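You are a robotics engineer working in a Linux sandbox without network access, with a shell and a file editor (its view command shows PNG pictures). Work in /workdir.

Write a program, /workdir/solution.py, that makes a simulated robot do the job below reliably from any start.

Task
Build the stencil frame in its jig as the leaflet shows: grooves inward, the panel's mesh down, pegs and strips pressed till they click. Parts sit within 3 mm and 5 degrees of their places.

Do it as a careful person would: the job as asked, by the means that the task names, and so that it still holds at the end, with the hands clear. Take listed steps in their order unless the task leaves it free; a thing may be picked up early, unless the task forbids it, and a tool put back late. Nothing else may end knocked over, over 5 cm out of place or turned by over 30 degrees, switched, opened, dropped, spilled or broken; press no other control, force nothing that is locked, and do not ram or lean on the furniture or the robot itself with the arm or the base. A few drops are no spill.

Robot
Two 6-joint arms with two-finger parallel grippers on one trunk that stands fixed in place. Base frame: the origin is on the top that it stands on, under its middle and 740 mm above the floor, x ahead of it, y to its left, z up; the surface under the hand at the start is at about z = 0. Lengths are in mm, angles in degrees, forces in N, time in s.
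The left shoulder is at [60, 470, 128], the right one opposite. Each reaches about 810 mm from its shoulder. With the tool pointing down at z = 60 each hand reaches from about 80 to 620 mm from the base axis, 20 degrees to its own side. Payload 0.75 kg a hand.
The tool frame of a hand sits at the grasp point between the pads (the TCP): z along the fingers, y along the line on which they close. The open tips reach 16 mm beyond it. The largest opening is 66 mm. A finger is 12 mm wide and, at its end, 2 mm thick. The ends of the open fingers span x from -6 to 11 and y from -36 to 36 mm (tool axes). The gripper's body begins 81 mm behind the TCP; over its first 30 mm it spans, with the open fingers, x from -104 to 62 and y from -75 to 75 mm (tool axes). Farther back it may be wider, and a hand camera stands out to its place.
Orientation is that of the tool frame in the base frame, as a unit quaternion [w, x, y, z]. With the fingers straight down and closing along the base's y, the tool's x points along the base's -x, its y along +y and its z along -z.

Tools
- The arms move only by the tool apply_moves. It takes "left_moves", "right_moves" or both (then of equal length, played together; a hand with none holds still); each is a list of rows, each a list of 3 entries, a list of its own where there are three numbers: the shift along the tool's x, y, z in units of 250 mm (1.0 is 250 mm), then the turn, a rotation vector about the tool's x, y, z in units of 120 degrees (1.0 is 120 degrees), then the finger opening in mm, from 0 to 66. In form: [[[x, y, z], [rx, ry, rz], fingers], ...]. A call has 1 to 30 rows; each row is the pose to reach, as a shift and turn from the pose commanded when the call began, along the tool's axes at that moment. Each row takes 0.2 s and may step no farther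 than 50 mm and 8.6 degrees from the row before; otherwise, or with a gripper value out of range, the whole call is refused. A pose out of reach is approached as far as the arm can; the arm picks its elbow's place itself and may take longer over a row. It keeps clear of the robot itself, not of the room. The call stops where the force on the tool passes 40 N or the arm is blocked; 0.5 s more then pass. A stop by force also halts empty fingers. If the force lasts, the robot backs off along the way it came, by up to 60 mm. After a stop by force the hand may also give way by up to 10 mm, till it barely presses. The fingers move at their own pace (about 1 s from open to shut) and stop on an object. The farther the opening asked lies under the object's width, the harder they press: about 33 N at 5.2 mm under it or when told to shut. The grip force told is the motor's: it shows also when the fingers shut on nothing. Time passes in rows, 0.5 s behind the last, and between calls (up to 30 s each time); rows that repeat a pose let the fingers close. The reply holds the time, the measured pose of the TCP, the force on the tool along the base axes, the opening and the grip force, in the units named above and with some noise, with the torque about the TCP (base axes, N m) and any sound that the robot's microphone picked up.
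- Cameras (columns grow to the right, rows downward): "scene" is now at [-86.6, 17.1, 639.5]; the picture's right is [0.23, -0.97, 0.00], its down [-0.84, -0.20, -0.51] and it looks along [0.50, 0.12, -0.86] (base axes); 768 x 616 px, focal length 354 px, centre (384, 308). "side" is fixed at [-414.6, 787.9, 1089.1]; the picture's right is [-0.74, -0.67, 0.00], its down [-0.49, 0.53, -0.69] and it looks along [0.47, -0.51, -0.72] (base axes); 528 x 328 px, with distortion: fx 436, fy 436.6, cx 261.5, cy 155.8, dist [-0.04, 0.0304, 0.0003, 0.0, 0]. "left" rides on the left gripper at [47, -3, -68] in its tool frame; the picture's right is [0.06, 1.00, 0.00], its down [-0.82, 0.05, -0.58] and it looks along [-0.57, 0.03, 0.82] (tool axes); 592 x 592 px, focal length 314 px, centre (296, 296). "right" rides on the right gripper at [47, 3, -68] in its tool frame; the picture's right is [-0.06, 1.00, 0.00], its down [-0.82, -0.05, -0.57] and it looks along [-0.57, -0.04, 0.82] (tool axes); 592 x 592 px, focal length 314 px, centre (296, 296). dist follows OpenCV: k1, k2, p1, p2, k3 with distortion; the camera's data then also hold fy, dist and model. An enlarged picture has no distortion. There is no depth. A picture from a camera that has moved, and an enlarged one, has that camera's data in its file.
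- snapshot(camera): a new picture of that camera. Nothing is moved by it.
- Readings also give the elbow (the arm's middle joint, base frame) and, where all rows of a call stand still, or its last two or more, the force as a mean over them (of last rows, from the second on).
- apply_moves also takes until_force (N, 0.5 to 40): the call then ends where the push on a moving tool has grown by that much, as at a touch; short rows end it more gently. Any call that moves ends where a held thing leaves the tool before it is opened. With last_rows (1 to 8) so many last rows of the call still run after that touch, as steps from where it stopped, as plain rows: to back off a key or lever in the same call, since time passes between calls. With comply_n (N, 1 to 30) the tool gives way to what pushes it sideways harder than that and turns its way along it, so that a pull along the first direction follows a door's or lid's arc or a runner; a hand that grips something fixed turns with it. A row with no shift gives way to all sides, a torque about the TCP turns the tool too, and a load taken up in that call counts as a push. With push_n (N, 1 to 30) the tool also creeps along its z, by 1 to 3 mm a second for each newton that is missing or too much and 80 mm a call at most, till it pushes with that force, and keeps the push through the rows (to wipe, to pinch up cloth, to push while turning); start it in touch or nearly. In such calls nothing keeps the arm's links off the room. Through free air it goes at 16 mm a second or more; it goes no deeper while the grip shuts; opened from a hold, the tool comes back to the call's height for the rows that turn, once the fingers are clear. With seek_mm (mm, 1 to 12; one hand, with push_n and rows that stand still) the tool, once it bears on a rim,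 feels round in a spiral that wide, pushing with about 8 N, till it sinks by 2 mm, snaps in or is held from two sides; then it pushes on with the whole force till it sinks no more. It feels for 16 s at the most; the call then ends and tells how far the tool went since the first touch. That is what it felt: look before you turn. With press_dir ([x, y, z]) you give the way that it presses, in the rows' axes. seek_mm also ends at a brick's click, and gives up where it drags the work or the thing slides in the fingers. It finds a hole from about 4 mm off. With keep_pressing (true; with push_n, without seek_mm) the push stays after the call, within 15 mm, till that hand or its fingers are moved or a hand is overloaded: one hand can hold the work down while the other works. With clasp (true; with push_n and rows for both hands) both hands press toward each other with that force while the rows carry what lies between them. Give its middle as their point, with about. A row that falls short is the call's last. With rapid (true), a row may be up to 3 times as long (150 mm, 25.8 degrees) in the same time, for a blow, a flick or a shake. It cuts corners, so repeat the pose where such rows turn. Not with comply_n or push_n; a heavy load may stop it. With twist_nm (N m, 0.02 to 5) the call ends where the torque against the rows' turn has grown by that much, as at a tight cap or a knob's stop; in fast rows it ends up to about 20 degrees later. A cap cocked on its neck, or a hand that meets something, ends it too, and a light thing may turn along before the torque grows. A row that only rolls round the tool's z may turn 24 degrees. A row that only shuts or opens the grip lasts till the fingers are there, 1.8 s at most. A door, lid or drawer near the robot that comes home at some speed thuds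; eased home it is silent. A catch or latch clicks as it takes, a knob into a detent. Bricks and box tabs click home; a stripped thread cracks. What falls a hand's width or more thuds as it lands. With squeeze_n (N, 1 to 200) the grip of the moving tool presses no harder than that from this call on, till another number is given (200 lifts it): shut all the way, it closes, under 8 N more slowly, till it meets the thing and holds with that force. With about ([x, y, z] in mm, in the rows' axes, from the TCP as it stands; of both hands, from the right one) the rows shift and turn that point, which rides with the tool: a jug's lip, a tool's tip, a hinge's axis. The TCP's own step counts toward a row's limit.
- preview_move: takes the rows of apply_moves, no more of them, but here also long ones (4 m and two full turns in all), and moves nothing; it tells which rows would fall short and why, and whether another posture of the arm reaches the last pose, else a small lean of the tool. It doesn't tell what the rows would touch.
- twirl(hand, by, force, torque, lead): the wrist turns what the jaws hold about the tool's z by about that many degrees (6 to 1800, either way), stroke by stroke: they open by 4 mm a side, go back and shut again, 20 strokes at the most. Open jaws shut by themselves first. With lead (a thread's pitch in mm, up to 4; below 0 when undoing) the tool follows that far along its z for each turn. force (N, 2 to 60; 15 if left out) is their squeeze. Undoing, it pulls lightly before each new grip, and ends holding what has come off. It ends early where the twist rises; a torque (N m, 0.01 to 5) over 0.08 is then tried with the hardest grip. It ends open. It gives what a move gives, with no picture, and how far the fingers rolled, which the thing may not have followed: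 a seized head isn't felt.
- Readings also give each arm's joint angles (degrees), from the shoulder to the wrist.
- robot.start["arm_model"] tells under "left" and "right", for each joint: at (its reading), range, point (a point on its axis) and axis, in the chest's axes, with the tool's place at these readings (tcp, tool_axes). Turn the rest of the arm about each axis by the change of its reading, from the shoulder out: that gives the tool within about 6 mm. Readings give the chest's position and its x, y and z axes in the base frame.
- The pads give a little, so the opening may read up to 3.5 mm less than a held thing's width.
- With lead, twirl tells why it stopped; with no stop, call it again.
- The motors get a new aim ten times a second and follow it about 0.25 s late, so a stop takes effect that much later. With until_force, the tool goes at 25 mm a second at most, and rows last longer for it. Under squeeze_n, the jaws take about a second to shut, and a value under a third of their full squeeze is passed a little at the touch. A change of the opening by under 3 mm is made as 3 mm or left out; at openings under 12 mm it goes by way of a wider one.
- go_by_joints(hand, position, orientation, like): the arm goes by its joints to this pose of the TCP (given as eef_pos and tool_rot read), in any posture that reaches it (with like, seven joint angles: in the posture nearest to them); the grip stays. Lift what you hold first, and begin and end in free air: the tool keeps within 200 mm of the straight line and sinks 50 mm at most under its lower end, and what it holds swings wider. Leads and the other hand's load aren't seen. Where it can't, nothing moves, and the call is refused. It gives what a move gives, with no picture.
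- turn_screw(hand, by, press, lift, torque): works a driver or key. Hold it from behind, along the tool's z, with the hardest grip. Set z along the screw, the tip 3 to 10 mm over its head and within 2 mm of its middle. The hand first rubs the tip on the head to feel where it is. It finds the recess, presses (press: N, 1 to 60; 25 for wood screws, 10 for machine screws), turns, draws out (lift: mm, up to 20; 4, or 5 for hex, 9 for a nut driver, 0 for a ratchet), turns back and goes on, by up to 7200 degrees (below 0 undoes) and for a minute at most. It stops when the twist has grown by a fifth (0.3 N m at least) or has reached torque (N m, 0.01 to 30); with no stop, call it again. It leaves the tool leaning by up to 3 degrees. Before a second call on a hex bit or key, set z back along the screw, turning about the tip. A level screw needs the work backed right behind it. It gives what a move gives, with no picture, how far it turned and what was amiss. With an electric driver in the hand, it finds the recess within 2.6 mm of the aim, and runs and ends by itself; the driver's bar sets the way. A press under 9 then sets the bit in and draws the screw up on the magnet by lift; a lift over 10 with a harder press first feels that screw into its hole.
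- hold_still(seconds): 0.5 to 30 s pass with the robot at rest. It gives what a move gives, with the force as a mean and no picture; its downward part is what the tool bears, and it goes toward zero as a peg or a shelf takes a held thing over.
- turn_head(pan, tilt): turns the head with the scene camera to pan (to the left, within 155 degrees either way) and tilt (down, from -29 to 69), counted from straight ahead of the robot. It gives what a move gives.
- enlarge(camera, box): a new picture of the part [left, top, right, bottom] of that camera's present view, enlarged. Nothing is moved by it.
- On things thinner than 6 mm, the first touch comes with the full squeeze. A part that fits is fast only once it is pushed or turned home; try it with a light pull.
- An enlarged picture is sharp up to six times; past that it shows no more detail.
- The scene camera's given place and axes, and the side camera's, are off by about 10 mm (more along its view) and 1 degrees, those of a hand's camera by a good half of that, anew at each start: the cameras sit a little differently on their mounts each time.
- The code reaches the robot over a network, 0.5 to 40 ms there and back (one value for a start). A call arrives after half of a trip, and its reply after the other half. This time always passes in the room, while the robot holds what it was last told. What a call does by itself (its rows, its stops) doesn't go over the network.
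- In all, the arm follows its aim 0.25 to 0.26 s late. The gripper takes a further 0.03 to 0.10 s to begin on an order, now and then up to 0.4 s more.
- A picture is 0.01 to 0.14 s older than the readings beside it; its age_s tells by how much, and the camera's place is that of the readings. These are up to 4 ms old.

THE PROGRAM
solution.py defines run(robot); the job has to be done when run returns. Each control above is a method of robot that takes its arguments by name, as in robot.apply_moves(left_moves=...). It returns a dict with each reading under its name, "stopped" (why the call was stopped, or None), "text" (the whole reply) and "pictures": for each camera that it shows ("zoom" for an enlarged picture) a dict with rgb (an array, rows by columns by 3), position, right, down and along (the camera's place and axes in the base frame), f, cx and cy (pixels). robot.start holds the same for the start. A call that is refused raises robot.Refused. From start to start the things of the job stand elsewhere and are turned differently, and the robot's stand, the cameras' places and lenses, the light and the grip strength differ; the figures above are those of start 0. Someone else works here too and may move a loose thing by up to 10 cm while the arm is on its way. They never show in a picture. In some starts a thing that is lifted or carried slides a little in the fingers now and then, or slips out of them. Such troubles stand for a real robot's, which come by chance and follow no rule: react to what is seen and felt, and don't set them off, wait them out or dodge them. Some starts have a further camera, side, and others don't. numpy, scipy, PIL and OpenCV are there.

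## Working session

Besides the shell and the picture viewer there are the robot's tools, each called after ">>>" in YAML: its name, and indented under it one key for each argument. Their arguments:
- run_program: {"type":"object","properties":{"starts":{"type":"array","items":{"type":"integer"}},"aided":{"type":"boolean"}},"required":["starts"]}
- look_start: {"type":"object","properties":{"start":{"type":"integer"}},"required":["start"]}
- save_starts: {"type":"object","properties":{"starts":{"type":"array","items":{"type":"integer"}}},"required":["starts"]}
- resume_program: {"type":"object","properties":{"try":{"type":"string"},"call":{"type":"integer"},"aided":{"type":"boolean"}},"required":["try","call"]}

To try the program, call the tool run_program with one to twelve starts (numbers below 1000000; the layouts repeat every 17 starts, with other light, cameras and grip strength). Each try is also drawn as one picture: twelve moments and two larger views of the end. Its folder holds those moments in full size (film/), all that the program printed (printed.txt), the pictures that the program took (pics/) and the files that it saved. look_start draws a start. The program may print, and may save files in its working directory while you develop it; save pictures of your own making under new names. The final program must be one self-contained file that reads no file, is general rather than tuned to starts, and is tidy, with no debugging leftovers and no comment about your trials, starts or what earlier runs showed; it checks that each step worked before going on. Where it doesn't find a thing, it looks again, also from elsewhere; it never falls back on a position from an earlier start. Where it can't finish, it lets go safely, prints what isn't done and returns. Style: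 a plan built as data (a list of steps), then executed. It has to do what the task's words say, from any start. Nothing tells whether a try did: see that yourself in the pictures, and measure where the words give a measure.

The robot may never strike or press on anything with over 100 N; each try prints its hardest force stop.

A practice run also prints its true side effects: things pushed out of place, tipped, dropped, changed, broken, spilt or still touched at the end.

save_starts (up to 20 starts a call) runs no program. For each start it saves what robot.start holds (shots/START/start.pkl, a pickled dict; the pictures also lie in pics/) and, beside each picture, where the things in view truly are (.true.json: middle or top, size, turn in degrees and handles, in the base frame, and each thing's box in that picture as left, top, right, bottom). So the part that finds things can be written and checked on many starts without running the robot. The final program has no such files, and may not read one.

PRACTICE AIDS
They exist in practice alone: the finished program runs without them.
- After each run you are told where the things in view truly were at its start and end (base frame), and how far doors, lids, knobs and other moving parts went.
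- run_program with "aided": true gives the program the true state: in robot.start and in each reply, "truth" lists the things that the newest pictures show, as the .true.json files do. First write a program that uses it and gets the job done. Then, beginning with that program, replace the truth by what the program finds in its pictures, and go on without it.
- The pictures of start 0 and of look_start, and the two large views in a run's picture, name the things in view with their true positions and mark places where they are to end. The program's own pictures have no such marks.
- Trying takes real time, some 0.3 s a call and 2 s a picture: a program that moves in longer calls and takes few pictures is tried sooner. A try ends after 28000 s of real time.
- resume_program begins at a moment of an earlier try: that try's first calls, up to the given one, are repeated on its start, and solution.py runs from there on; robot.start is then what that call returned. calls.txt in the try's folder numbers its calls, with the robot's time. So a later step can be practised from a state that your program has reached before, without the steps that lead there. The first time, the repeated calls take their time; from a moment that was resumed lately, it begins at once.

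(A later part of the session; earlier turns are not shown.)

```bash
cd /workdir && wc -l src/*.py && cut -c1-220 runs/033_start156/out.txt | grep -n -i "panel" | head -80
```

```text
    11 src/0_head.py
    92 src/a_math.py
   117 src/b_shape.py
   100 src/c_parts.py
   248 src/d_fit.py
   101 src/e_arm.py
    68 src/f_terrain.py
   206 src/g_hand.py
   106 src/h_survey.py
   251 src/i_find.py
   162 src/j_room.py
   199 src/k_grasp.py
   355 src/l_cell.py
   111 src/m_plan.py
   179 src/n_watch.py
   380 src/o_skill.py
    86 src/p_job.py
  2772 total
3:  survey 0 [('long bar', [-261, -235, 15], 0.83), ('long bar', [-300, -71, 19], 0.74), ('short bar', [295, 78, 19], 0.81), ('short bar', [295, 140, 19], 0.7), ('panel', [-303, 105, 19], 0.84), ('strip', [355, -28, 20], 0
220:STEP seat panel 1 451 724.1 376
221:  pick panel [-302.92  105.21   19.24] tilt 0.09 cost 3.15 [('left', 10.5, 24.5, 0)]
222:    lying panel [-1.13  0.64 -0.1  -0.08 -0.03  0.05] 0.92 #48@454
265:TROUBLE seat panel 1 a panel will not go in 526 [('fit_part', 2638), ('bring', 2615), ('seat', 2576)]
267:  set down panel [-265.21  -10.11   20.5 ] [ 0. -0.  1.]
270:    there panel None 0.86 [ 0.35 -0.93 -0.72  0.27 -0.15 -0.  ]
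278:  survey 8 [('panel', [-265, -12, 20], 0.84), ('strip', [355, -28, 20], 0.91), ('strip', [278, 206, 8], 0.81), ('strip', [472, -30, 8], 0.78), ('strip', [235, -77, 23], 0.77), ('strip', [387, -213, 9], 0.76), ('strip', [
279:STEP seat panel 1 545 849.2 559
280:  pick panel [-264.91  -11.82   19.64] tilt 0.26 cost 3.05 [('left', 10.5, 24.5, 0)]
281:    lying panel [-0.29 -0.44 -0.84  0.17 -0.12  0.08] 0.94 #62@547
324:TROUBLE seat panel 1 a panel will not go in 608 [('fit_part', 2638), ('bring', 2615), ('seat', 2576)]
326:  set down panel [-273.6   13.1   20.5] [-0.  0.  1.]
329:    there panel None 0.87 [ 0.27  0.   -0.66  0.19 -0.17  0.06]
337:  survey 8 [('panel', [-275, 12, 19], 0.84), ('strip', [355, -28, 20], 0.91), ('strip', [278, 206, 8], 0.81), ('strip', [472, -30, 8], 0.78), ('strip', [235, -77, 23], 0.77), ('strip', [387, -213, 9], 0.76), ('strip', [2
338:STEP seat panel 1 624 945.9 559
339:  pick panel [-275.02   11.63   19.35] tilt 0.2 cost 3.05 [('left', 10.5, 24.5, 0)]
340:    lying panel [-0.1   0.34 -0.36 -0.03 -0.12  0.17] 0.94 #77@626
388:TROUBLE seat panel 1 a panel will not go in 700 [('fit_part', 2638), ('bring', 2615), ('seat', 2576)]
390:  set down panel [-269.1   -12.22   20.5 ] [-0.  0.  1.]
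393:    there panel None 0.8 [ 0.29 -0.23 -0.69  0.41 -0.15  0.11]
401:  survey 8 [('panel', [-271, -13, 20], 0.84), ('strip', [355, -28, 20], 0.91), ('strip', [278, 206, 8], 0.81), ('strip', [472, -30, 8], 0.78), ('strip', [235, -77, 23], 0.77), ('strip', [387, -213, 9], 0.76), ('strip', [
402:STEP seat panel 1 715 1056.4 559
403:  pick panel [-270.54  -12.6    19.51] tilt 0.41 cost 3.05 [('left', 10.5, 24.5, 0)]
404:    lying panel [-0.5  -0.   -0.82  0.3  -0.09  0.14] 0.93 #97@717
454:TROUBLE seat panel 1 a panel will not go in 785 [('fit_part', 2638), ('bring', 2615), ('seat', 2576)]
456:  set down panel [-284.13  -19.3    20.5 ] [ 0. -0.  1.]
459:    there panel None 0.83 [ 0.53 -0.13 -0.51  0.51 -0.23  0.  ]
467:  survey 8 [('panel', [-285, -21, 19], 0.84), ('strip', [355, -28, 20], 0.91), ('strip', [278, 206, 8], 0.81), ('strip', [472, -30, 8], 0.78), ('strip', [235, -77, 23], 0.77), ('strip', [387, -213, 9], 0.76), ('strip', [
468:STEP seat panel 1 800 1157.9 559
469:  pick panel [-285.35  -20.71   19.32] tilt 0.47 cost 3.05 [('left', 10.5, 24.5, 0)]
470:    lying panel [-0.27  0.13 -0.44  0.39 -0.1   0.06] 0.94 #118@802
511:TROUBLE seat panel 1 a panel will not go in 864 [('fit_part', 2638), ('bring', 2615), ('seat', 2576)]
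513:  set down panel [-268.22   -7.82   20.5 ] [-0.  0.  1.]
516:    there panel None 0.87 [ 0.76 -0.23 -0.85  0.33 -0.07  0.05]
524:  survey 8 [('panel', [-268, -9, 20], 0.84), ('strip', [355, -28, 20], 0.91), ('strip', [278, 206, 8], 0.81), ('strip', [472, -30, 8], 0.78), ('strip', [235, -77, 23], 0.77), ('strip', [387, -213, 9], 0.76), ('strip', [2
525:STEP seat panel 1 880 1256.4 587
526:  pick panel [-268.36   -9.01   19.78] tilt 0.27 cost 3.05 [('left', 10.5, 24.5, 0)]
527:    lying panel [-0.06  0.18 -1.06  0.27  0.05  0.08] 0.94 #132@882
567:TROUBLE seat panel 1 a panel will not go in 950 [('fit_part', 2638), ('bring', 2615), ('seat', 2576)]
569:  set down panel [-265.94  -13.67   20.5 ] [-0.  0.  1.]
572:    there panel None 0.83 [ 0.6  -0.28 -0.13  0.35 -0.29  0.08]
580:  survey 8 [('panel', [-267, -16, 19], 0.84), ('strip', [355, -28, 20], 0.91), ('strip', [278, 206, 8], 0.81), ('strip', [472, -30, 8], 0.78), ('strip', [235, -77, 23], 0.77), ('strip', [387, -213, 9], 0.76), ('strip', [
581:STEP seat panel 1 967 1364.6 587
582:  pick panel [-266.64  -16.48   18.94] tilt 0.43 cost 3.05 [('left', 10.5, 24.5, 0)]
583:    lying panel [-0.04  0.   -0.19  0.22 -0.23  0.14] 0.94 #145@969
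622:TROUBLE seat panel 1 a panel will not go in 1039 [('fit_part', 2638), ('bring', 2615), ('seat', 2576)]
624:  set down panel [-273.22  -20.95   20.5 ] [ 0. -0.  1.]
627:    there panel None 0.79 [ 1.9  -1.4  -1.38 -0.03 -0.4  -0.19]
635:  survey 8 [('panel', [-276, -22, 21], 0.84), ('strip', [355, -28, 20], 0.91), ('strip', [278, 206, 8], 0.81), ('strip', [472, -30, 8], 0.78), ('strip', [235, -77, 23], 0.77), ('strip', [387, -213, 9], 0.76), ('strip', [
636:STEP seat panel 1 1056 1475.3 587
637:  pick panel [-275.87  -22.41   20.52] tilt 0.42 cost 3.05 [('left', 10.5, 24.5, 0)]
638:    lying panel [ 0.85 -0.9  -1.86 -0.06 -0.22 -0.16] 0.93 #157@1058
676:TROUBLE seat panel 1 a panel will not go in 1127 [('fit_part', 2638), ('bring', 2615), ('seat', 2576)]
678:  set down panel [-292.96  -51.69   20.5 ] [0. 0. 1.]
681:    there panel None 0.84 [ 0.4   0.1  -0.18  0.32 -0.09  0.06]
689:  survey 8 [('panel', [-293, -53, 19], 0.84), ('strip', [355, -28, 20], 0.91), ('strip', [278, 206, 8], 0.81), ('strip', [472, -30, 8], 0.78), ('strip', [235, -77, 23], 0.77), ('strip', [387, -213, 9], 0.76), ('strip', [
690:STEP seat panel 1 1142 1579.6 587
691:  pick panel [-293.29  -53.47   18.8 ] tilt 0.17 cost 3.05 [('left', 10.5, 24.5, 0)]
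692:    lying panel [-0.02  0.32 -0.22  0.16 -0.1   0.02] 0.96 #168@1144
730:TROUBLE seat panel 1 a panel will not go in 1205 [('fit_part', 2638), ('bring', 2615), ('seat', 2576)]
732:  set down panel [-282.94  -37.9    20.5 ] [-0.  0.  1.]
735:    there panel None 0.84 [ 0.69 -0.14 -1.01  0.29  0.07  0.07]
743:  survey 8 [('panel', [-283, -40, 19], 0.84), ('strip', [355, -28, 20], 0.91), ('strip', [278, 206, 8], 0.81), ('strip', [472, -30, 8], 0.78), ('strip', [235, -77, 23], 0.77), ('strip', [387, -213, 9], 0.76), ('strip', [
744:STEP seat panel 1 1221 1677.7 587
745:  pick panel [-283.04  -40.46   19.48] tilt 0.14 cost 3.05 [('left', 10.5, 24.5, 0)]
746:    lying panel [ 0.45 -0.57 -0.64  0.02  0.26  0.01] 0.9 #179@1223
791:TROUBLE seat panel 1 a panel will not go in 1289 [('fit_part', 2638), ('bring', 2615), ('seat', 2576)]
793:  set down panel [-276.38   16.44   20.5 ] [-0.  0.  1.]
796:    there panel None 0.87 [ 1.73 -0.7  -1.5   0.2   0.08  0.09]
804:  survey 8 [('panel', [-276, 14, 20], 0.84), ('strip', [355, -28, 20], 0.91), ('strip', [278, 206, 8], 0.81), ('strip', [472, -30, 8], 0.78), ('strip', [235, -77, 23], 0.77), ('strip', [387, -213, 9], 0.76), ('strip', [2
805:STEP seat panel 1 1304 1782.8 587
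806:  pick panel [-276.35   13.89   20.4 ] tilt 0.15 cost 3.05 [('left', 10.5, 24.5, 0)]
807:    lying panel [ 0.89 -0.25 -1.41  0.01  0.22  0.18] 0.94 #197@1306
848:TROUBLE seat panel 1 a panel will not go in 1370 [('fit_part', 2638), ('bring', 2615), ('seat', 2576)]
850:  set down panel [-280.59    5.73   20.5 ] [-0.  0.  1.]
853:    there panel None 0.85 [ 0.58 -0.14 -1.78  0.47  0.01  0.15]
861:  survey 8 [('panel', [-280, 4, 20], 0.84), ('strip', [355, -28, 20], 0.91), ('strip', [278, 206, 8], 0.81), ('strip', [472, -30, 8], 0.78), ('strip', [235, -77, 23], 0.77), ('strip', [387, -213, 9], 0.76), ('strip', [26
862:STEP seat panel 1 1385 1879.5 587
863:  pick panel [-280.42    4.07   20.38] tilt 0.36 cost 3.05 [('left', 10.5, 24.5, 0)]
```

```bash
cd /workdir && cat src/o_skill.py src/p_job.py
```

```text
# ---------------------------------------------------------------- picking, passing, seating and pressing

ENTRY = {'long bar': 9, 'short bar': 10, 'peg': 18, 'panel': 15.5, 'strip': 9}       # height over its place at which a part goes in
SLACK = {'long bar': (0.7, 0.7, 1.5, 0.8, 0.8, 0.35), 'short bar': (0.5, 0.5, 1.5, 0.7, 0.7, 0.4),
         'peg': (0.6, 0.6, 1.8, 2.5, 2.5, 8), 'panel': (0.6, 0.6, 1.8, 0.9, 0.9, 0.35), 'strip': (0.5, 0.5, 1.6, 1.5, 1.5, 0.8)}
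REACHING = (1.0, 1.0, 1.0, 2.5, 2.5, 2.5)
LAYING = (0.33, 0.33, 1.0, 0.6, 0.6, 0.16)
AROUND = [(0, 0), (0, 0), (0, 0), (0.6, 0.6), (-0.6, -0.6), (0.6, -0.6), (-0.6, 0.6), (0, 0)]
NUDGES = {**dict.fromkeys(KIT, AROUND),     # where a part is tried, along and across its place; a short bar clear of the shoulders
          'short bar': [(along, -2.2) for along in (0, 0, 0.7, -0.7, 1.3, -1.3, 0.3, -0.3)]}
WELL_LAID = {'long bar': (1.2, 2.5), 'short bar': (1.9, 2.5), 'panel': (3.5, 3.5)}      # how far aside and how high a corner may end
AHEAD = (0, 0.7)        # a peg is left so far beyond its place: pressing draws it toward the robot
FORCES = (5, 9, 13, 17, 21, 25, 29, 33)


def reach_for(hand, goal, kind):
    """Brings the open fingers round a part, along their length."""
    if hand.slide(goal @ back(18), 15):
        hand.settle(goal @ back(18), PINCH, np.multiply(REACHING, (1.3, 1.3, 3, 1, 1, 1)), 3)
    left = hand.settle(goal, PINCH, REACHING, 6) if hand.sure and hand.slide(goal, 7, 1) else math.inf
    say('    reach', left, gap(goal @ pose(at=PINCH), hand.tool @ pose(at=PINCH)))
    if left > (3 if kind in SMALL else 5):
        raise Trouble('something is in the way of the fingers')


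def close_on(hand, part, hold):
    hand.set_fingers(0, 2)
    say('    close', hold.width, hand.opening, hand.reply[hand.name + '_grasp_force'])
    if not max(hold.width - 5, 1) < hand.opening < hold.width + 3:
        hand.set_fingers(hold.opening)
        raise Trouble(f'the fingers missed a {part.kind}')
    hand.held, hand.width = part, hand.opening


def centred(hand, at, hold):
    """The grip on a part that was at a pose, once the pads have drawn it into line between them."""
    step = gap(ORIGIN, inverse(at @ hold.grip @ pose(at=PINCH)) @ hand.tool @ pose(at=PINCH)) * (1, 0, 1, 0, 1, 0)
    return hold.grip @ pose(at=PINCH) @ nudged(ORIGIN, step) @ pose(at=-PINCH)


def wring_out(hand, middle):
    """Draws a standing peg out of its seat, turning it to and fro: it may sit so tight that it would lift the board."""
    start, risen = hand.tool, 0

    def turned(angles, heights):
        return hand.arm.joints(np.array([pose(rot_z(a), middle + h * UP) @ pose(at=-middle) @ start for a, h in zip(angles, heights)]))

    def limit(angles):
        postures = turned(angles, 0 * angles + 8)
        fine = (joint_room(postures) > 1) & (np.abs(np.diff(np.vstack([hand.q, postures]), axis=0)).max(1) < 25)
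        return np.r_[0, angles][np.cumprod(fine).sum()]

    ends = [0] + [limit(np.arange(5, 61, 5) * way) for way in (-1, 1)] * 6
    for first, last in zip(ends, ends[1:]):
        steps = np.linspace(0, 1, abs(last - first) // 7 + 2)[1:]
        hand.follow(turned(first + steps * (last - first), risen + steps * 2))
        risen = min(risen + 2, hand.tool[2, 3] - start[2, 3] + 3)
        say('    wring', last, risen, hand.tool[2, 3] - start[2, 3], hand.reply[hand.name + '_ft_force'], hand.opening)
        if risen > 13:
            break
    hand.follow(turned(np.linspace(last, 0, 10), np.linspace(risen, risen + 3, 10)))


def pick_up(cell, part, onward):
    """Takes a loose part and lifts it. Gives the hand that holds it."""
    for _ in range(4):
        hold = plan_pick(cell, part, onward)
        hand = hold.hand
        cell.park(cell.other(hand))
        hand.asked = float(hold.opening)
        cell.travel(hand, hand.arm.joints(hold.at @ hold.grip @ back(STAND_BACK)), 3)
        before = [at for at, _ in attitudes(cell, part)]
        if not watch_lying(cell, hand, part):
            if cell.examine(hand, part):
                continue
            raise Trouble(f'a {part.kind} is no longer where it was')
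        now = [at for at, _ in attitudes(cell, part)]
        if len(now) == len(before):
            at = now[np.argmin([norm(b - hold.at) for b in before])]
            costs, openings = standing(hand, np.array([at @ hold.grip]), np.array([hold.width]), cell.room(part), LEEWAY)
            if np.isfinite(costs[0]) and norm(gap(at, hold.at) / (6, 6, 6, 10, 10, 10)) < 1:
                break
    else:
        raise Trouble(f'a {part.kind} cannot be made out')
    hand.asked = float(openings[0])
    reach_for(hand, shifted(at @ hold.grip, shortfall(cell.room(part), at @ hold.grip, hold.width, hand.asked) * UP), part.kind)
    grip, as_it_lay = centred(hand, at, hold), inverse(part.pose) @ hand.tool
    close_on(hand, part, hold)
    hand.grip = grip
    if part.kind == 'peg' and part.pose[2, 2] > 0.95 and cell.room(part).wider(7).clearance(carry(part.pose, [(0, 0, -15)])) < -3:
        wring_out(hand, part.pose[:3, 3])
    hand.slide(shifted(hand.tool, 30 * UP), 10, 2)
    watch_held(cell, hand, grips=[as_it_lay] if part.kind == 'strip' else [])
    return hand


def hand_over(cell, giver, hold):
    """Passes a part to the other hand, unless a close look shows that the two grips don't go together."""
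    part, taker = giver.held, hold.hand
    cell.park(taker)
    cell.travel(giver, giver.arm.joints(hold.at @ giver.grip))
    taker.asked = float(hold.opening)
    cell.travel(taker, taker.arm.joints(giver.tool @ inverse(giver.grip) @ hold.grip @ back(STAND_BACK)), 3)
    at = watch_held(cell, giver, taker)[taker] @ part.pose
    if not np.isfinite(passing(giver.grip, giver.width, hold.grip[None], [hold.width], 1.0)[0]):
        return
    try:
        reach_for(taker, at @ hold.grip, part.kind)
        grip = centred(taker, at, hold)
        close_on(taker, part, hold)
    except Trouble as trouble:
        print(f'passing a {part.kind}: {trouble}')
        cell.draw_back(taker, 2)
        watch_held(cell, giver, taker)
        return
    taker.grip, giver.held = grip, None
    giver.set_fingers(giver.width + TAKING_ROOM + 2, 1)
    cell.draw_back(giver, 2)
    watch_held(cell, taker, giver)


def set_down(cell, hand):
    """Lays the part in a hand on a bare spot of the table."""
    tool, opening = resting_place(cell, hand)
    say('  set down', hand.held.kind, (tool @ inverse(hand.grip))[:3, 3], (tool @ inverse(hand.grip))[2, :3])
    cell.park(cell.other(hand))
    cell.travel(hand, hand.arm.joints(shifted(tool, 35 * UP)))
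    hand.slide(tool, 6, 1)
    let_go(cell, hand, opening)


def let_go(cell, hand, opening):
    hand.held.pose, hand.held = hand.tool @ inverse(hand.grip), None
    hand.set_fingers(opening, 1)
    cell.draw_back(hand, 3)


def height_over(hand, place):
    """How far the part in a hand is above a place."""
    return (hand.tool @ inverse(hand.grip))[2, 3] - place[2, 3]


def foot_of(hand):
    """The middle of the held part's underside, in the tool's axes."""
    return carry(inverse(hand.grip), hand.held.shape.low * Z)


def enter(hand, place):
    """Lines a part up just over its place and lowers it gently. Gives how deep it went in; -inf if it was blocked."""
    kind, foot = hand.held.kind, foot_of(hand)
    q = hand.arm.joints(shifted(place, (ENTRY[kind] - 0.5) * UP) @ hand.grip)
    down = np.array([0, -1 / hand.arm.slopes(q, foot)[2, 1], 0, 0, 0, 0])      # the shoulder alone lowers it most exactly
    hover = hand.arm.tool(q - 3.5 * down)
    hand.slide(hover, 6)
    left = hand.settle(hover, foot, SLACK[kind]) if hand.sure else math.inf
    say('    hover', left, gap(hover @ pose(at=foot), hand.tool @ pose(at=foot)))
    if not np.isfinite(left):
        hand.sure = False
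        return -math.inf
    hand.ease(down * (height_over(hand, place) - ENTRY[kind] + 5), 4)
    say('    enter', height_over(hand, place) - ENTRY[kind], gap(place, hand.tool @ inverse(hand.grip)), carry(hand.tool, foot)[:2] - place[:2, 3])
    return ENTRY[kind] - height_over(hand, place)


def push_in(hand, place, height):
    """Pushes a peg or a strip in, down to a height over its place. Tells whether it went."""
    foot = foot_of(hand)
    lowest = place[2, 3] + hand.held.shape.low[2] + height + 1
    tool = shifted(place, min(height_over(hand, place), 8) * UP) @ hand.grip
    return carry(hand.tool, foot)[2] < lowest or hand.bear_down(tool, foot, FORCES[:4], lowest, 3) < lowest or hand.clicked


def pin(hand, hole, place, height):
    """Takes a peg from the upper bar's hole on into the lower one's, and draws both bars into line with it."""
    foot, over = foot_of(hand), shifted(hole, 11.5 * UP) @ hand.grip
    hand.slide(over, 3)
    dbg = hand.settle(over, foot, SLACK['peg'], 5)
    say('    lower', dbg, gap(over @ pose(at=foot), hand.tool @ pose(at=foot)))
    if height_over(hand, hole) > 14.2 or not push_in(hand, hole, height):
        return False
    say('    pinned', gap(place, hand.tool @ inverse(hand.grip))[:3])
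    hand.settle(shifted(place, np.r_[AHEAD, height_over(hand, place)]) @ hand.grip, foot, SLACK['peg'], 4)
    say('    drawn', gap(place, hand.tool @ inverse(hand.grip))[:3])
    return True


def seat(cell, hand, index, turned, opening):
    """Puts the part in a hand into a place and lets it go; keeps it if it has turned too far in the fingers for that."""
    part, kind, room = hand.held, hand.held.kind, cell.room()
    over = shifted(place_of(cell, kind, index) @ turned, (ENTRY[kind] + 7) * UP)
    cell.park(cell.other(hand))
    cell.travel(hand, hand.arm.joints(shifted(over, 18 * UP) @ hand.grip))
    hand.slide(over @ hand.grip, 10, 3)
    watchers, hand.clicked = stand_by(cell, hand, over[:3, 3] + (part.shape.low[2] - 1) * UP), False

    def aim():
        """Looks. Gives the place as the hand has to be sent to it: by the bars, by the long bars alone, and by the jig."""
        frame = watch_held(cell, *watchers, zoom=2 if kind in SMALL else 1)[hand]
        return frame @ [place_of(cell, kind, index), place_of(cell, kind, index, BARS[:1]), PLACES[kind][index]] @ turned

    def level_in(place):
        """Whether all of the part has gone in; one end may hang on the rim while the other turns in the fingers."""
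        say('    level', off_place(part.shape, hand.tool @ inverse(hand.grip), place)[1] - LET_GO[kind])
        return off_place(part.shape, hand.tool @ inverse(hand.grip), place)[1] < LET_GO[kind] + 4.5

    def lay(place, height):
        hand.slide(shifted(place, (height + 0.7) * UP) @ hand.grip, 4, 3)
        place = aim()[0]
        if not level_in(place):
            return False
        dbg = hand.settle(shifted(place, height * UP) @ hand.grip, foot_of(hand), np.multiply(LAYING, 2 if kind == 'panel' else 1), 14)
        say('    lay', dbg, gap(shifted(place, height * UP), hand.tool @ inverse(hand.grip)), height)
        return True

    for nudge in NUDGES[kind] @ PLACES[kind][index][:3, :2].T:
        place, lower, proper = aim()
        if cell.stray_bar(3.6):
            raise Trouble('a bar seems to have been pushed out of its place')
        lowest = shifted(place, LET_GO[kind] * UP) @ hand.grip
        if not np.isfinite(standing(hand, lowest[None], np.array([hand.width]), room, 2 * LEEWAY)[0][0]):
            say('    TURNED')
            return
        height = LET_GO[kind] + shortfall(room, lowest, hand.width, opening)
        depth = enter(hand, shifted(place, nudge))
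        blocked = not hand.sure
        if kind == 'peg':
            went = depth > 2.5 and pin(hand, shifted(lower, nudge), proper, height)
        elif kind == 'strip':
            went = depth > 0.5 and push_in(hand, shifted(place, nudge), height) and (hand.clicked or level_in(aim()[0]))
        else:
            went = depth > min(2.5, ENTRY[kind] - height - 1) and lay(place, height)
        if went:
            break
        hand.slide(shifted(hand.tool, -height_over(hand, over) * UP), 5, 3)
        if blocked:
            raise Trouble(f'something is in the way of a {kind}')
        hand.make_sure()
    else:
        cell.jammed = True
        raise Trouble(f'a {kind} will not go in')
    left_at = LET_GO[kind] if kind in SMALL and not hand.clicked else 0
    part.place, part.home = index, hand.clicked and kind in SMALL
    try:
        let_go(cell, hand, opening)
    finally:
        part.pose = shifted((PLACES[kind][index] if kind == 'peg' else place_of(cell, kind, index)) @ turned, left_at * UP)
    if kind not in SMALL:
        check_seated(cell, part, part.pose, watchers)


def check_seated(cell, part, place, watchers):
    """Counts a bar or the panel as loose again unless it lies flat and well enough for what follows."""
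    watch_seated(cell, part, watchers)
    aside, height = off_place(part.shape, part.pose, place)
    say('    seated', aside, height, gap(place, part.pose))
    if aside > WELL_LAID[part.kind][0] + 0.3 * part.tries or height > WELL_LAID[part.kind][1]:
        part.tries += 1
        cell.unseat(part)
    else:
        part.pose = nudged(place, gap(place, part.pose) * ON_THE_LEVEL)


def bring(cell, part):
    """Takes a part that is in a hand to a free place, from hand to hand if need be."""
    for _ in range(6):
        hand = next(h for h in cell.hands if h.held)
        room, turns = cell.room(), alike(part.kind)
        ways = seating(cell, part.kind, hand, turns @ hand.grip, np.full(len(turns), hand.width), room, LEEWAY)
        cost, index, k = min(((costs.min(), index, costs.argmin()) for index, (costs, _) in ways.items()), default=(np.inf, 0, 0))
        start = Hold(hand, hand.grip, hand.width, None, None)
        keeping = cost - (8 if part.kind == 'panel' else 2)     # a part that is passed on may slip, the panel above all
        _, holds = chain_of_holds(part.kind, [(0, keeping, start)], finishing(cell, part.kind, room), cell.hands, room)
        say('  plan', hand.name, cost, _, index, holds and [(h.hand.name, float(h.width), round(angle_between(h.grip[:3, 2], -UP))) for h in holds])
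        if holds is None:
            break
        if len(holds) > 1:
            hand_over(cell, hand, holds[1])
        else:
            seat(cell, hand, index, turns[k], ways[index][1][k])
            if not hand.held:
                return
    raise Trouble(f'a {part.kind} cannot be brought to its place')


def fit_part(cell, kind):
    """Fetches a part of a kind and seats it, or else clears away one that is in the way."""
    if not cell.loose(kind):
        seated = len(cell.seated(kind))
        cell.survey(cell.head_view())
        if not cell.loose(kind) and len(cell.seated(kind)) == seated:
            cell.look_around(kind)
        if not cell.loose(kind):
            return
    part = next_part(cell, kind)
    origin = part.pose[:3, 3]
    try:
        hand = pick_up(cell, part, part.kind == kind)
    except Trouble:
        cell.mishaps.append(origin)
        raise
    if part.kind == kind:
        bring(cell, part)
    else:
        set_down(cell, hand)


def pressing_pose(cell, point, noise):
    """The hand, and the pose of its tool, that can best press down on a point with shut fingers."""
    tools = np.array([pose(turn(rot_z(way) @ X * lean) @ rot_z(yaw) @ DOWN) for yaw in range(0, 360, 30)
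                      for lean in range(0, 41, 10) for way in range(0, 360 if lean else 1, 30)])
    ends = carry(tools, [(x, y, 16) for x in (-1.45, 8.45) for y in (-2.1, 2.1)])
    lowest = ends[..., 2] < ends[..., 2].min(1, keepdims=True) + 0.4
    tools = shifted(tools, point - (ends * lowest[..., None]).sum(1) / lowest.sum(1, keepdims=True))
    room, ways = cell.room(), []
    for hand in cell.hands:
        costs = standing(hand, shifted(tools, 9 * UP), np.zeros(len(tools)), room)[0] + 8 * (1 + tools[:, 2, 2])
        costs += np.nan_to_num(np.abs(hand.arm.joints(tools) - hand.q).max(1)) / 100 + cell.rng.uniform(0, noise)
        ways.append((costs.min(), hand, tools[costs.argmin()]))
    cost, hand, tool = min(ways, key=lambda way: way[0])
    if not np.isfinite(cost):
        raise Trouble('neither hand can press there')
    return hand, tool


def press_part(cell, kind):
    """Presses a peg or a strip down till it clicks."""
    part = next(p for p in cell.seated(kind) if not p.home)
    along = (0, 14, -14)[part.tries % 3] * (kind == 'strip')
    top = carry(part.pose, (along, 0, part.shape.high[2]))
    home = PLACES[kind][part.place][2, 3] + part.shape.high[2]
    hand, tool = pressing_pose(cell, top, 3 * part.tries)
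    tip = carry(inverse(tool), top)
    cell.park(cell.other(hand))
    hand.asked, hand.clicked = 0.0, False
    cell.travel(hand, hand.arm.joints(shifted(tool, 25 * UP)))
    hand.slide(shifted(tool, 4 * UP), 10)
    hand.settle(shifted(tool, 4 * UP), tip, (1, 1, 2, 4, 4, 8), 4)
    proud = hand.bear_down(tool, tip, FORCES, home - 4, 6) - home
    say('    pressed', hand.clicked, proud)
    part.tries += 3 if kind == 'strip' and proud > 7.5 else 1
    part.home = hand.clicked or part.tries > 2 and -1 < proud < (2 if kind == 'strip' else 1.3)
    if part.home:
        part.pose = shifted(part.pose, (home - top[2]) * UP)
    hand.slide(shifted(hand.tool, 25 * UP), 12)
    if not part.home:
        look_again(cell, hand, part)
        raise Trouble(f'a {kind} has not clicked')


def look_again(cell, hand, part):
    """Finds out what has become of a part that did not click. After three tries, or one on the rim, it is to come out again."""
    hand.set_fingers(WIDE, 4)
    cell.parts.remove(part)
    cell.mishaps.append(part.pose[:3, 3])
    watch_seated(cell, part, [hand])
    part.place = None
    cell.take_in(part)
    if part.tries > 2:
        part.place, part.tries = None, 0


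def centre_frame(cell):
    """Draws the finished frame, by the heads of two opposite pegs, away from the side to which a part is too far off."""
    cell.inspected, cell.centrings = False, cell.centrings + 1
    against = -cell.worst_offset() / 5
    for peg in [p for p in cell.seated('peg') if p.place in (0, 3)]:
        hold = min((first for first in first_holds(cell, peg) if first[2].width == 18), key=lambda first: first[0])[2]
        hand = hold.hand
        cell.park(cell.other(hand))
        hand.asked = float(hold.opening)
        cell.travel(hand, hand.arm.joints(hold.at @ hold.grip @ back(STAND_BACK)))
        reach_for(hand, hold.at @ hold.grip, 'peg')
        goal = pose(hold.at[:3, :3], PLACES['peg'][peg.place][:3, 3] + against) @ centred(hand, hold.at, hold)
        try:
            hand.set_fingers(0, 2)
            dbg = hand.settle(goal, PINCH, SLACK['peg'], 5)
            say('    centred', hand.name, hand.opening, dbg, gap(goal @ pose(at=PINCH), hand.tool @ pose(at=PINCH)))
        finally:
            hand.set_fingers(hold.opening, 1)
        cell.draw_back(hand, 3)
# ---------------------------------------------------------------- the job

Step = collections.namedtuple('Step', 'name action done')
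PATIENCE = 14       # how often a step is begun before the job is given up
TOLERANCE = 3.0     # how far from its place a part may end


def free_hands(cell):
    """After a trouble: empties both hands and takes them out of the way."""
    for hand in cell.hands:
        part, hand.held, hand.learnt = hand.held, None, np.zeros((2, 6))
        if part:
            hand.set_fingers(0, 4)
            if hand.opening > 2:
                hand.held, hand.width = part, hand.opening
            else:
                cell.parts.remove(part)
                cell.mishaps.append(hand.tool[:3, 3] * (1, 1, 0))
    for hand in sorted(cell.hands, key=lambda h: h.held is not None):
        if hand.held:
            with contextlib.suppress(Trouble):
                watch_held(cell, hand)
            set_down(cell, hand)
        elif cell.room().for_travel(hand, hand.q[None], cell.beside(hand)).min() < 15:
            cell.draw_back(hand)
        cell.park(hand)


def inspect(cell):
    """With both hands clear, measures the frame and looks whether everything is still in it; the pegs hardly show from the head."""
    view = cell.head_view()
    gauge_frame(cell, view)
    say('  gauged', cell.worst_offset(), [p.pose[:2, 3] - PLACES[p.kind][p.place][:2, 3] for p in cell.seated('peg') + cell.seated('panel')])
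    for part in cell.seated():
        if part.kind != 'peg' and cell.seen_again(part, view) is None:
            print(f'A {part.kind} cannot be made out in its place.')
    cell.inspected = True


def build_plan(cell):
    """The steps in the leaflet's order, each with the test of whether it is done."""
    plan = [Step('find the jig and the parts', cell.find_jig, lambda: cell.base is not None)]
    plan += [Step(f'calibrate the {hand.name} arm', functools.partial(cell.calibrate, hand), lambda h=hand: h in cell.calibrated)
             for hand in cell.hands]
    for kind, count in KIT.items():
        for number in range(1, count + 1):
            plan.append(Step(f'seat {kind} {number}', functools.partial(fit_part, cell, kind),
                             lambda k=kind, n=number: len(cell.seated(k)) >= n))
            if kind in SMALL:
                plan.append(Step(f'press {kind} {number} till it clicks', functools.partial(press_part, cell, kind),
                                 lambda k=kind, n=number: sum(p.home for p in cell.seated(k)) >= n))
    return plan + [Step('clear the hands and look the frame over', functools.partial(inspect, cell), lambda: cell.inspected),
                   Step('centre the frame in the jig', functools.partial(centre_frame, cell),
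                        lambda: cell.inspected and norm(cell.worst_offset()) < min(1.8 + 0.4 * cell.centrings, TOLERANCE))]


def execute(cell, plan):
    """Always does the first step that isn't done; after a trouble it first frees the hands and looks again."""
    begun, troubled = collections.Counter(), False
    while (step := next((s for s in plan if not s.done()), None)) and begun[step] < PATIENCE:
        try:
            if troubled:
                free_hands(cell)
                cell.survey(cell.head_view())
                troubled = False
            else:
                say('STEP', step.name, cell.robot.n, cell.robot.clock)
                begun[step] += 1
                step.action()
        except Exception as trouble:
            print(f'{step.name}: {trouble}')
            say('TROUBLE', step.name, trouble, cell.robot.n, blame(trouble))
            begun[step] += troubled
            troubled = cell.base is not None


def run(robot):
    cell = Cell(robot)
    plan = build_plan(cell)
    execute(cell, plan)
    undone = [step.name for step in plan if not step.done()]
    for _ in range(3 if undone and cell.base is not None else 0):
        with contextlib.suppress(Trouble, robot.Refused):
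            free_hands(cell)
            break
    print('Not done: ' + '; '.join(undone) if undone else 'The frame is built.')
```

```bash
cd /workdir && sed -n 215,330p runs/033_start156/out.txt | cut -c1-200
```

```text
    drawn [-0.19  0.31  5.85]
STEP press peg 4 till it clicks 444 712.8 376
  HEARD 449 snap
    push left 5 [-2.85 -1.63  3.62] [-4.0, 7.8, 8.0] True
    pressed True -0.38
STEP seat panel 1 451 724.1 376
  pick panel [-302.92  105.21   19.24] tilt 0.09 cost 3.15 [('left', 10.5, 24.5, 0)]
    lying panel [-1.13  0.64 -0.1  -0.08 -0.03  0.05] 0.92 #48@454
    reach 0.85 [-0.52 -0.67 -0.83 -0.22  0.07 -0.01]
    close 10.5 10.3 33.1
    fit [ 0.26  0.06 -0.28 -2.19 -0.15 -0.37] [(157, 0.94)] cam 0.0 rest 0 0.0 #49@459
  plan left 3.56 -4.44 0 [('left', 10.3, 2)]
    helper 215.38
    fit [-0.06 -0.12  0.11 -0.56  0.04 -0.01] [(156, 0.92), (220, 0.7)] cam 1.64 rest 658 0.43 #50@466
    bars []
    hover 0.44 [ 0.08 -0.04 -0.76 -0.08 -0.18  0.16]
    enter -4.51 [ 0.02 -0.19 10.99 -0.28 -0.05  0.16] [ 0.04 -0.27]
    fit [ 0.09 -0.    0.05  0.4   3.01 -0.08] [(151, 0.96), (220, 0.73)] cam 0.95 rest 698 0.53 #51@473
    level 5.56
    fit [ 0.   -0.04  0.08 -0.03 -0.01  0.  ] [(152, 0.91), (220, 0.74)] cam 0.88 rest 660 0.47 #52@476
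    bars []
    hover 0.64 [-0.29 -0.01 -0.4  -0.01 -0.39  0.22]
    enter -0.52 [ 0.48 -0.71 14.98 -0.16 -0.65 -0.07] [ 0.57 -0.73]
    fit [ 0.    0.03 -0.1  -0.16 -0.08  0.04] [(153, 0.9), (220, 0.73)] cam 0.8 rest 658 0.44 #53@482
    bars []
    hover 0.3 [ 0.    0.07  0.33 -0.05 -0.26 -0.11]
    enter -1.61 [ 0.84  0.41 13.89  0.02 -0.41 -0.13] [0.89 0.42]
    fit [ 0.05  0.03 -0.08  0.22  0.65 -0.02] [(152, 0.91), (220, 0.74)] cam 0.87 rest 666 0.47 #54@489
    bars []
    hover 1.03 [ 0.16  0.6   0.28  0.02 -0.04  0.02]
    enter -2.27 [ 0.61 -0.13 13.23 -0.27 -0.06  0.07] [ 0.61 -0.17]
    fit [ 0.27  0.23  2.4   2.46  0.98 -0.31] [(155, 0.7), (220, 0.37)] cam 1.65 rest 639 0.43 #55@495
    fit [ 0.01  0.   -0.12  0.67  1.07 -0.07] [(150, 0.89), (220, 0.73)] cam 0.73 rest 643 0.47 #56@495
    bars []
    hover 0.27 [ 0.07  0.11 -0.38  0.11 -0.24  0.05]
    enter -1.53 [ 0.47  0.53 13.97  0.15 -0.44 -0.06] [0.54 0.57]
    fit [ 0.   -0.01  0.11  0.07  0.01  0.04] [(151, 0.9), (220, 0.74)] cam 0.85 rest 660 0.47 #57@503
    bars []
    hover 0.37 [-0.12 -0.19 -0.21 -0.08 -0.21 -0.05]
    enter -0.64 [-0.39  0.66 14.86  0.29 -0.1  -0.13] [-0.39  0.73]
    fit [ 0.01  0.01 -0.07 -0.08  0.2  -0.01] [(151, 0.91), (220, 0.74)] cam 0.94 rest 669 0.46 #58@511
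    bars []
    hover 1.08 [-0.07 -0.15 -1.94  0.31  0.01  0.07]
    enter -3.31 [-0.99  0.07 12.19  0.46  0.17  0.19] [-1.03  0.17]
    fit [ 0.05  0.03  0.1   1.12 -0.01 -0.22] [(153, 0.94), (220, 0.7)] cam 0.98 rest 664 0.48 #59@520
    level 5.8
    fit [-0.08  0.01 -0.17 -1.07  0.19  0.19] [(151, 0.92), (220, 0.72)] cam 0.64 rest 682 0.47 #60@523
    bars []
    hover 0.68 [-0.4  -0.01 -0.09  0.08  0.12  0.14]
    enter -0.62 [ 0.36 -0.4  14.88  0.08 -0.13 -0.43] [ 0.38 -0.37]
TROUBLE seat panel 1 a panel will not go in 526 [('fit_part', 2638), ('bring', 2615), ('seat', 2576)]
    fit [ 0.07 -0.02 -0.06 -0.67  0.05  0.07] [(153, 0.89)] cam 0.98 rest 102 0.86 #61@530
  set down panel [-265.21  -10.11   20.5 ] [ 0. -0.  1.]
    slid 1 0.81 [0.11 0.04 0.05]
    slid 1 0.87 [ 0.1  -0.07  0.01]
    there panel None 0.86 [ 0.35 -0.93 -0.72  0.27 -0.15 -0.  ]
    there strip None 0.91 [-0.21 -0.27  0.36 -0.06  0.1   0.06]
    there strip None 0.82 [-0.08 -0.36  0.23 -0.02  0.18  0.2 ]
    there strip None 0.78 [ 0.38  0.33 -0.53  0.04 -0.04 -0.  ]
    there strip None 0.78 [-0.05 -0.13  0.17 -0.01  0.02  0.03]
    there strip None 0.75 [ 0.24  0.13 -0.4   0.13 -0.08  0.08]
    there strip None 0.76 [-0.09 -0.11  0.25 -0.1  -0.01 -0.05]
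    bars []
  survey 8 [('panel', [-265, -12, 20], 0.84), ('strip', [355, -28, 20], 0.91), ('strip', [278, 206, 8], 0.81), ('strip', [472, -30, 8], 0.78), ('strip', [235, -77, 23], 0.77), ('strip', [387, -213, 9]
STEP seat panel 1 545 849.2 559
  pick panel [-264.91  -11.82   19.64] tilt 0.26 cost 3.05 [('left', 10.5, 24.5, 0)]
    lying panel [-0.29 -0.44 -0.84  0.17 -0.12  0.08] 0.94 #62@547
    reach 0.44 [-0.22 -0.38  0.14 -0.07  0.08 -0.02]
    close 10.5 10.3 33.1
    fit [ 0.26 -0.08  0.12  1.88 -0.04 -0.3 ] [(165, 0.97)] cam 0.0 rest 0 0.0 #63@552
  plan left 1.74 -6.26 0 [('left', 10.3, 2)]
    helper 219.45
    fit [ 0.08 -0.06 -0.21  0.66 -0.    0.03] [(166, 0.94), (220, 0.36)] cam 0.7 rest 720 0.43 #64@559
    fit [ 0.14 -0.04 -0.13  0.61 -0.09  0.06] [(166, 0.94), (220, 0.69)] cam 0.5 rest 730 0.49 #65@559
    bars []
    hover 0.96 [-0.06 -0.57 -1.23 -0.11  0.14 -0.3 ]
    enter -4.94 [-1.54 -1.11 10.56 -0.03  0.32  0.1 ] [-1.59 -1.13]
    fit [-0.19 -0.09 -0.37 -1.95  0.35 -0.29] [(165, 0.93), (220, 0.42)] cam 1.84 rest 677 0.45 #66@564
    fit [-0.04 -0.02  0.07 -2.24  0.03 -0.22] [(165, 0.94), (220, 0.71)] cam 0.31 rest 692 0.51 #67@564
    level 5.38
    fit [ 0.14  0.   -0.35  1.79 -0.33  0.14] [(164, 0.94), (220, 0.72)] cam 0.66 rest 712 0.45 #68@567
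    bars []
    hover 0.59 [ 0.    0.25  0.94  0.17  0.01 -0.21]
    enter -2.13 [ 1.7   1.05 13.37  0.24 -0.3   0.04] [1.78 1.09]
    fit [-0.08  0.03  0.13 -0.14 -0.64  0.04] [(165, 0.94), (220, 0.71)] cam 0.24 rest 704 0.49 #69@572
    bars []
    hover 0.78 [ 0.36  0.3   1.1   0.06 -0.29 -0.14]
    enter -0.58 [ 0.24  0.14 14.92 -0.04 -0.29 -0.12] [0.28 0.13]
    fit [ 0.01 -0.   -0.   -0.    0.12  0.03] [(165, 0.94), (220, 0.71)] cam 0.31 rest 713 0.45 #70@581
    bars []
    hover 0.78 [-0.4  -0.24  0.53  0.03 -0.06 -0.07]
    enter -0.37 [ 1.13  0.71 15.13  0.08 -0.19  0.34] [1.16 0.71]
    fit [-0.11 -0.03 -0.21  0.33  0.27 -0.17] [(166, 0.94), (220, 0.37)] cam 0.88 rest 707 0.43 #71@586
    fit [ 0.02  0.03  0.06  0.2   0.1  -0.09] [(165, 0.94), (220, 0.71)] cam 0.51 rest 706 0.5 #72@586
    bars []
    hover 0.52 [-0.29  0.11 -0.23  0.06 -0.22 -0.03]
    enter -2.01 [-0.19 -0.02 13.49  0.02 -0.07 -0.06] [-0.19 -0.03]
    fit [-0.09 -0.08 -0.46 -0.06 -0.56  0.05] [(164, 0.96), (220, 0.72)] cam 1.18 rest 722 0.41 #73@592
    bars []
    hover 0.91 [-0.43 -0.31  1.27 -0.06 -0.08  0.32]
    enter 2.09 [ 1.05  0.28 17.59  0.13 -0.4   0.47] [1.14 0.28]
    fit [ 0.03  0.05  0.28 -0.13 -1.12 -0.01] [(165, 0.95), (220, 0.71)] cam 0.25 rest 679 0.46 #74@597
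    bars []
    hover 0.89 [-0.53 -0.1  -0.34 -0.14  0.24  0.03]
    enter -0.68 [ 1.33  0.84 14.82  0.09 -0.14 -0.19] [1.34 0.86]
    fit [-0.02 -0.06 -0.17  1.24  0.01 -0.11] [(167, 0.93), (220, 0.7)] cam 1.13 rest 695 0.42 #75@605
    bars []
    hover 0.83 [-0.25  0.2   1.5   0.06 -0.04  0.09]
    enter -2.32 [-1.28 -0.82 13.18  0.06  0.03  0.18] [-1.27 -0.84]
TROUBLE seat panel 1 a panel will not go in 608 [('fit_part', 2638), ('bring', 2615), ('seat', 2576)]
    fit [ 0.03  0.09  0.15 -1.14 -1.4   0.11] [(168, 0.94)] cam 0.42 rest 128 0.84 #76@612
  set down panel [-273.6   13.1   20.5] [-0.  0.  1.]
    slid 1 0.81 [0.12 0.03 0.04]
    slid 1 0.88 [ 0.1  -0.06  0.01]
    there panel None 0.87 [ 0.27  0.   -0.66  0.19 -0.17  0.06]
    there strip None 0.91 [-0.16 -0.23  0.32 -0.04  0.07  0.02]
```

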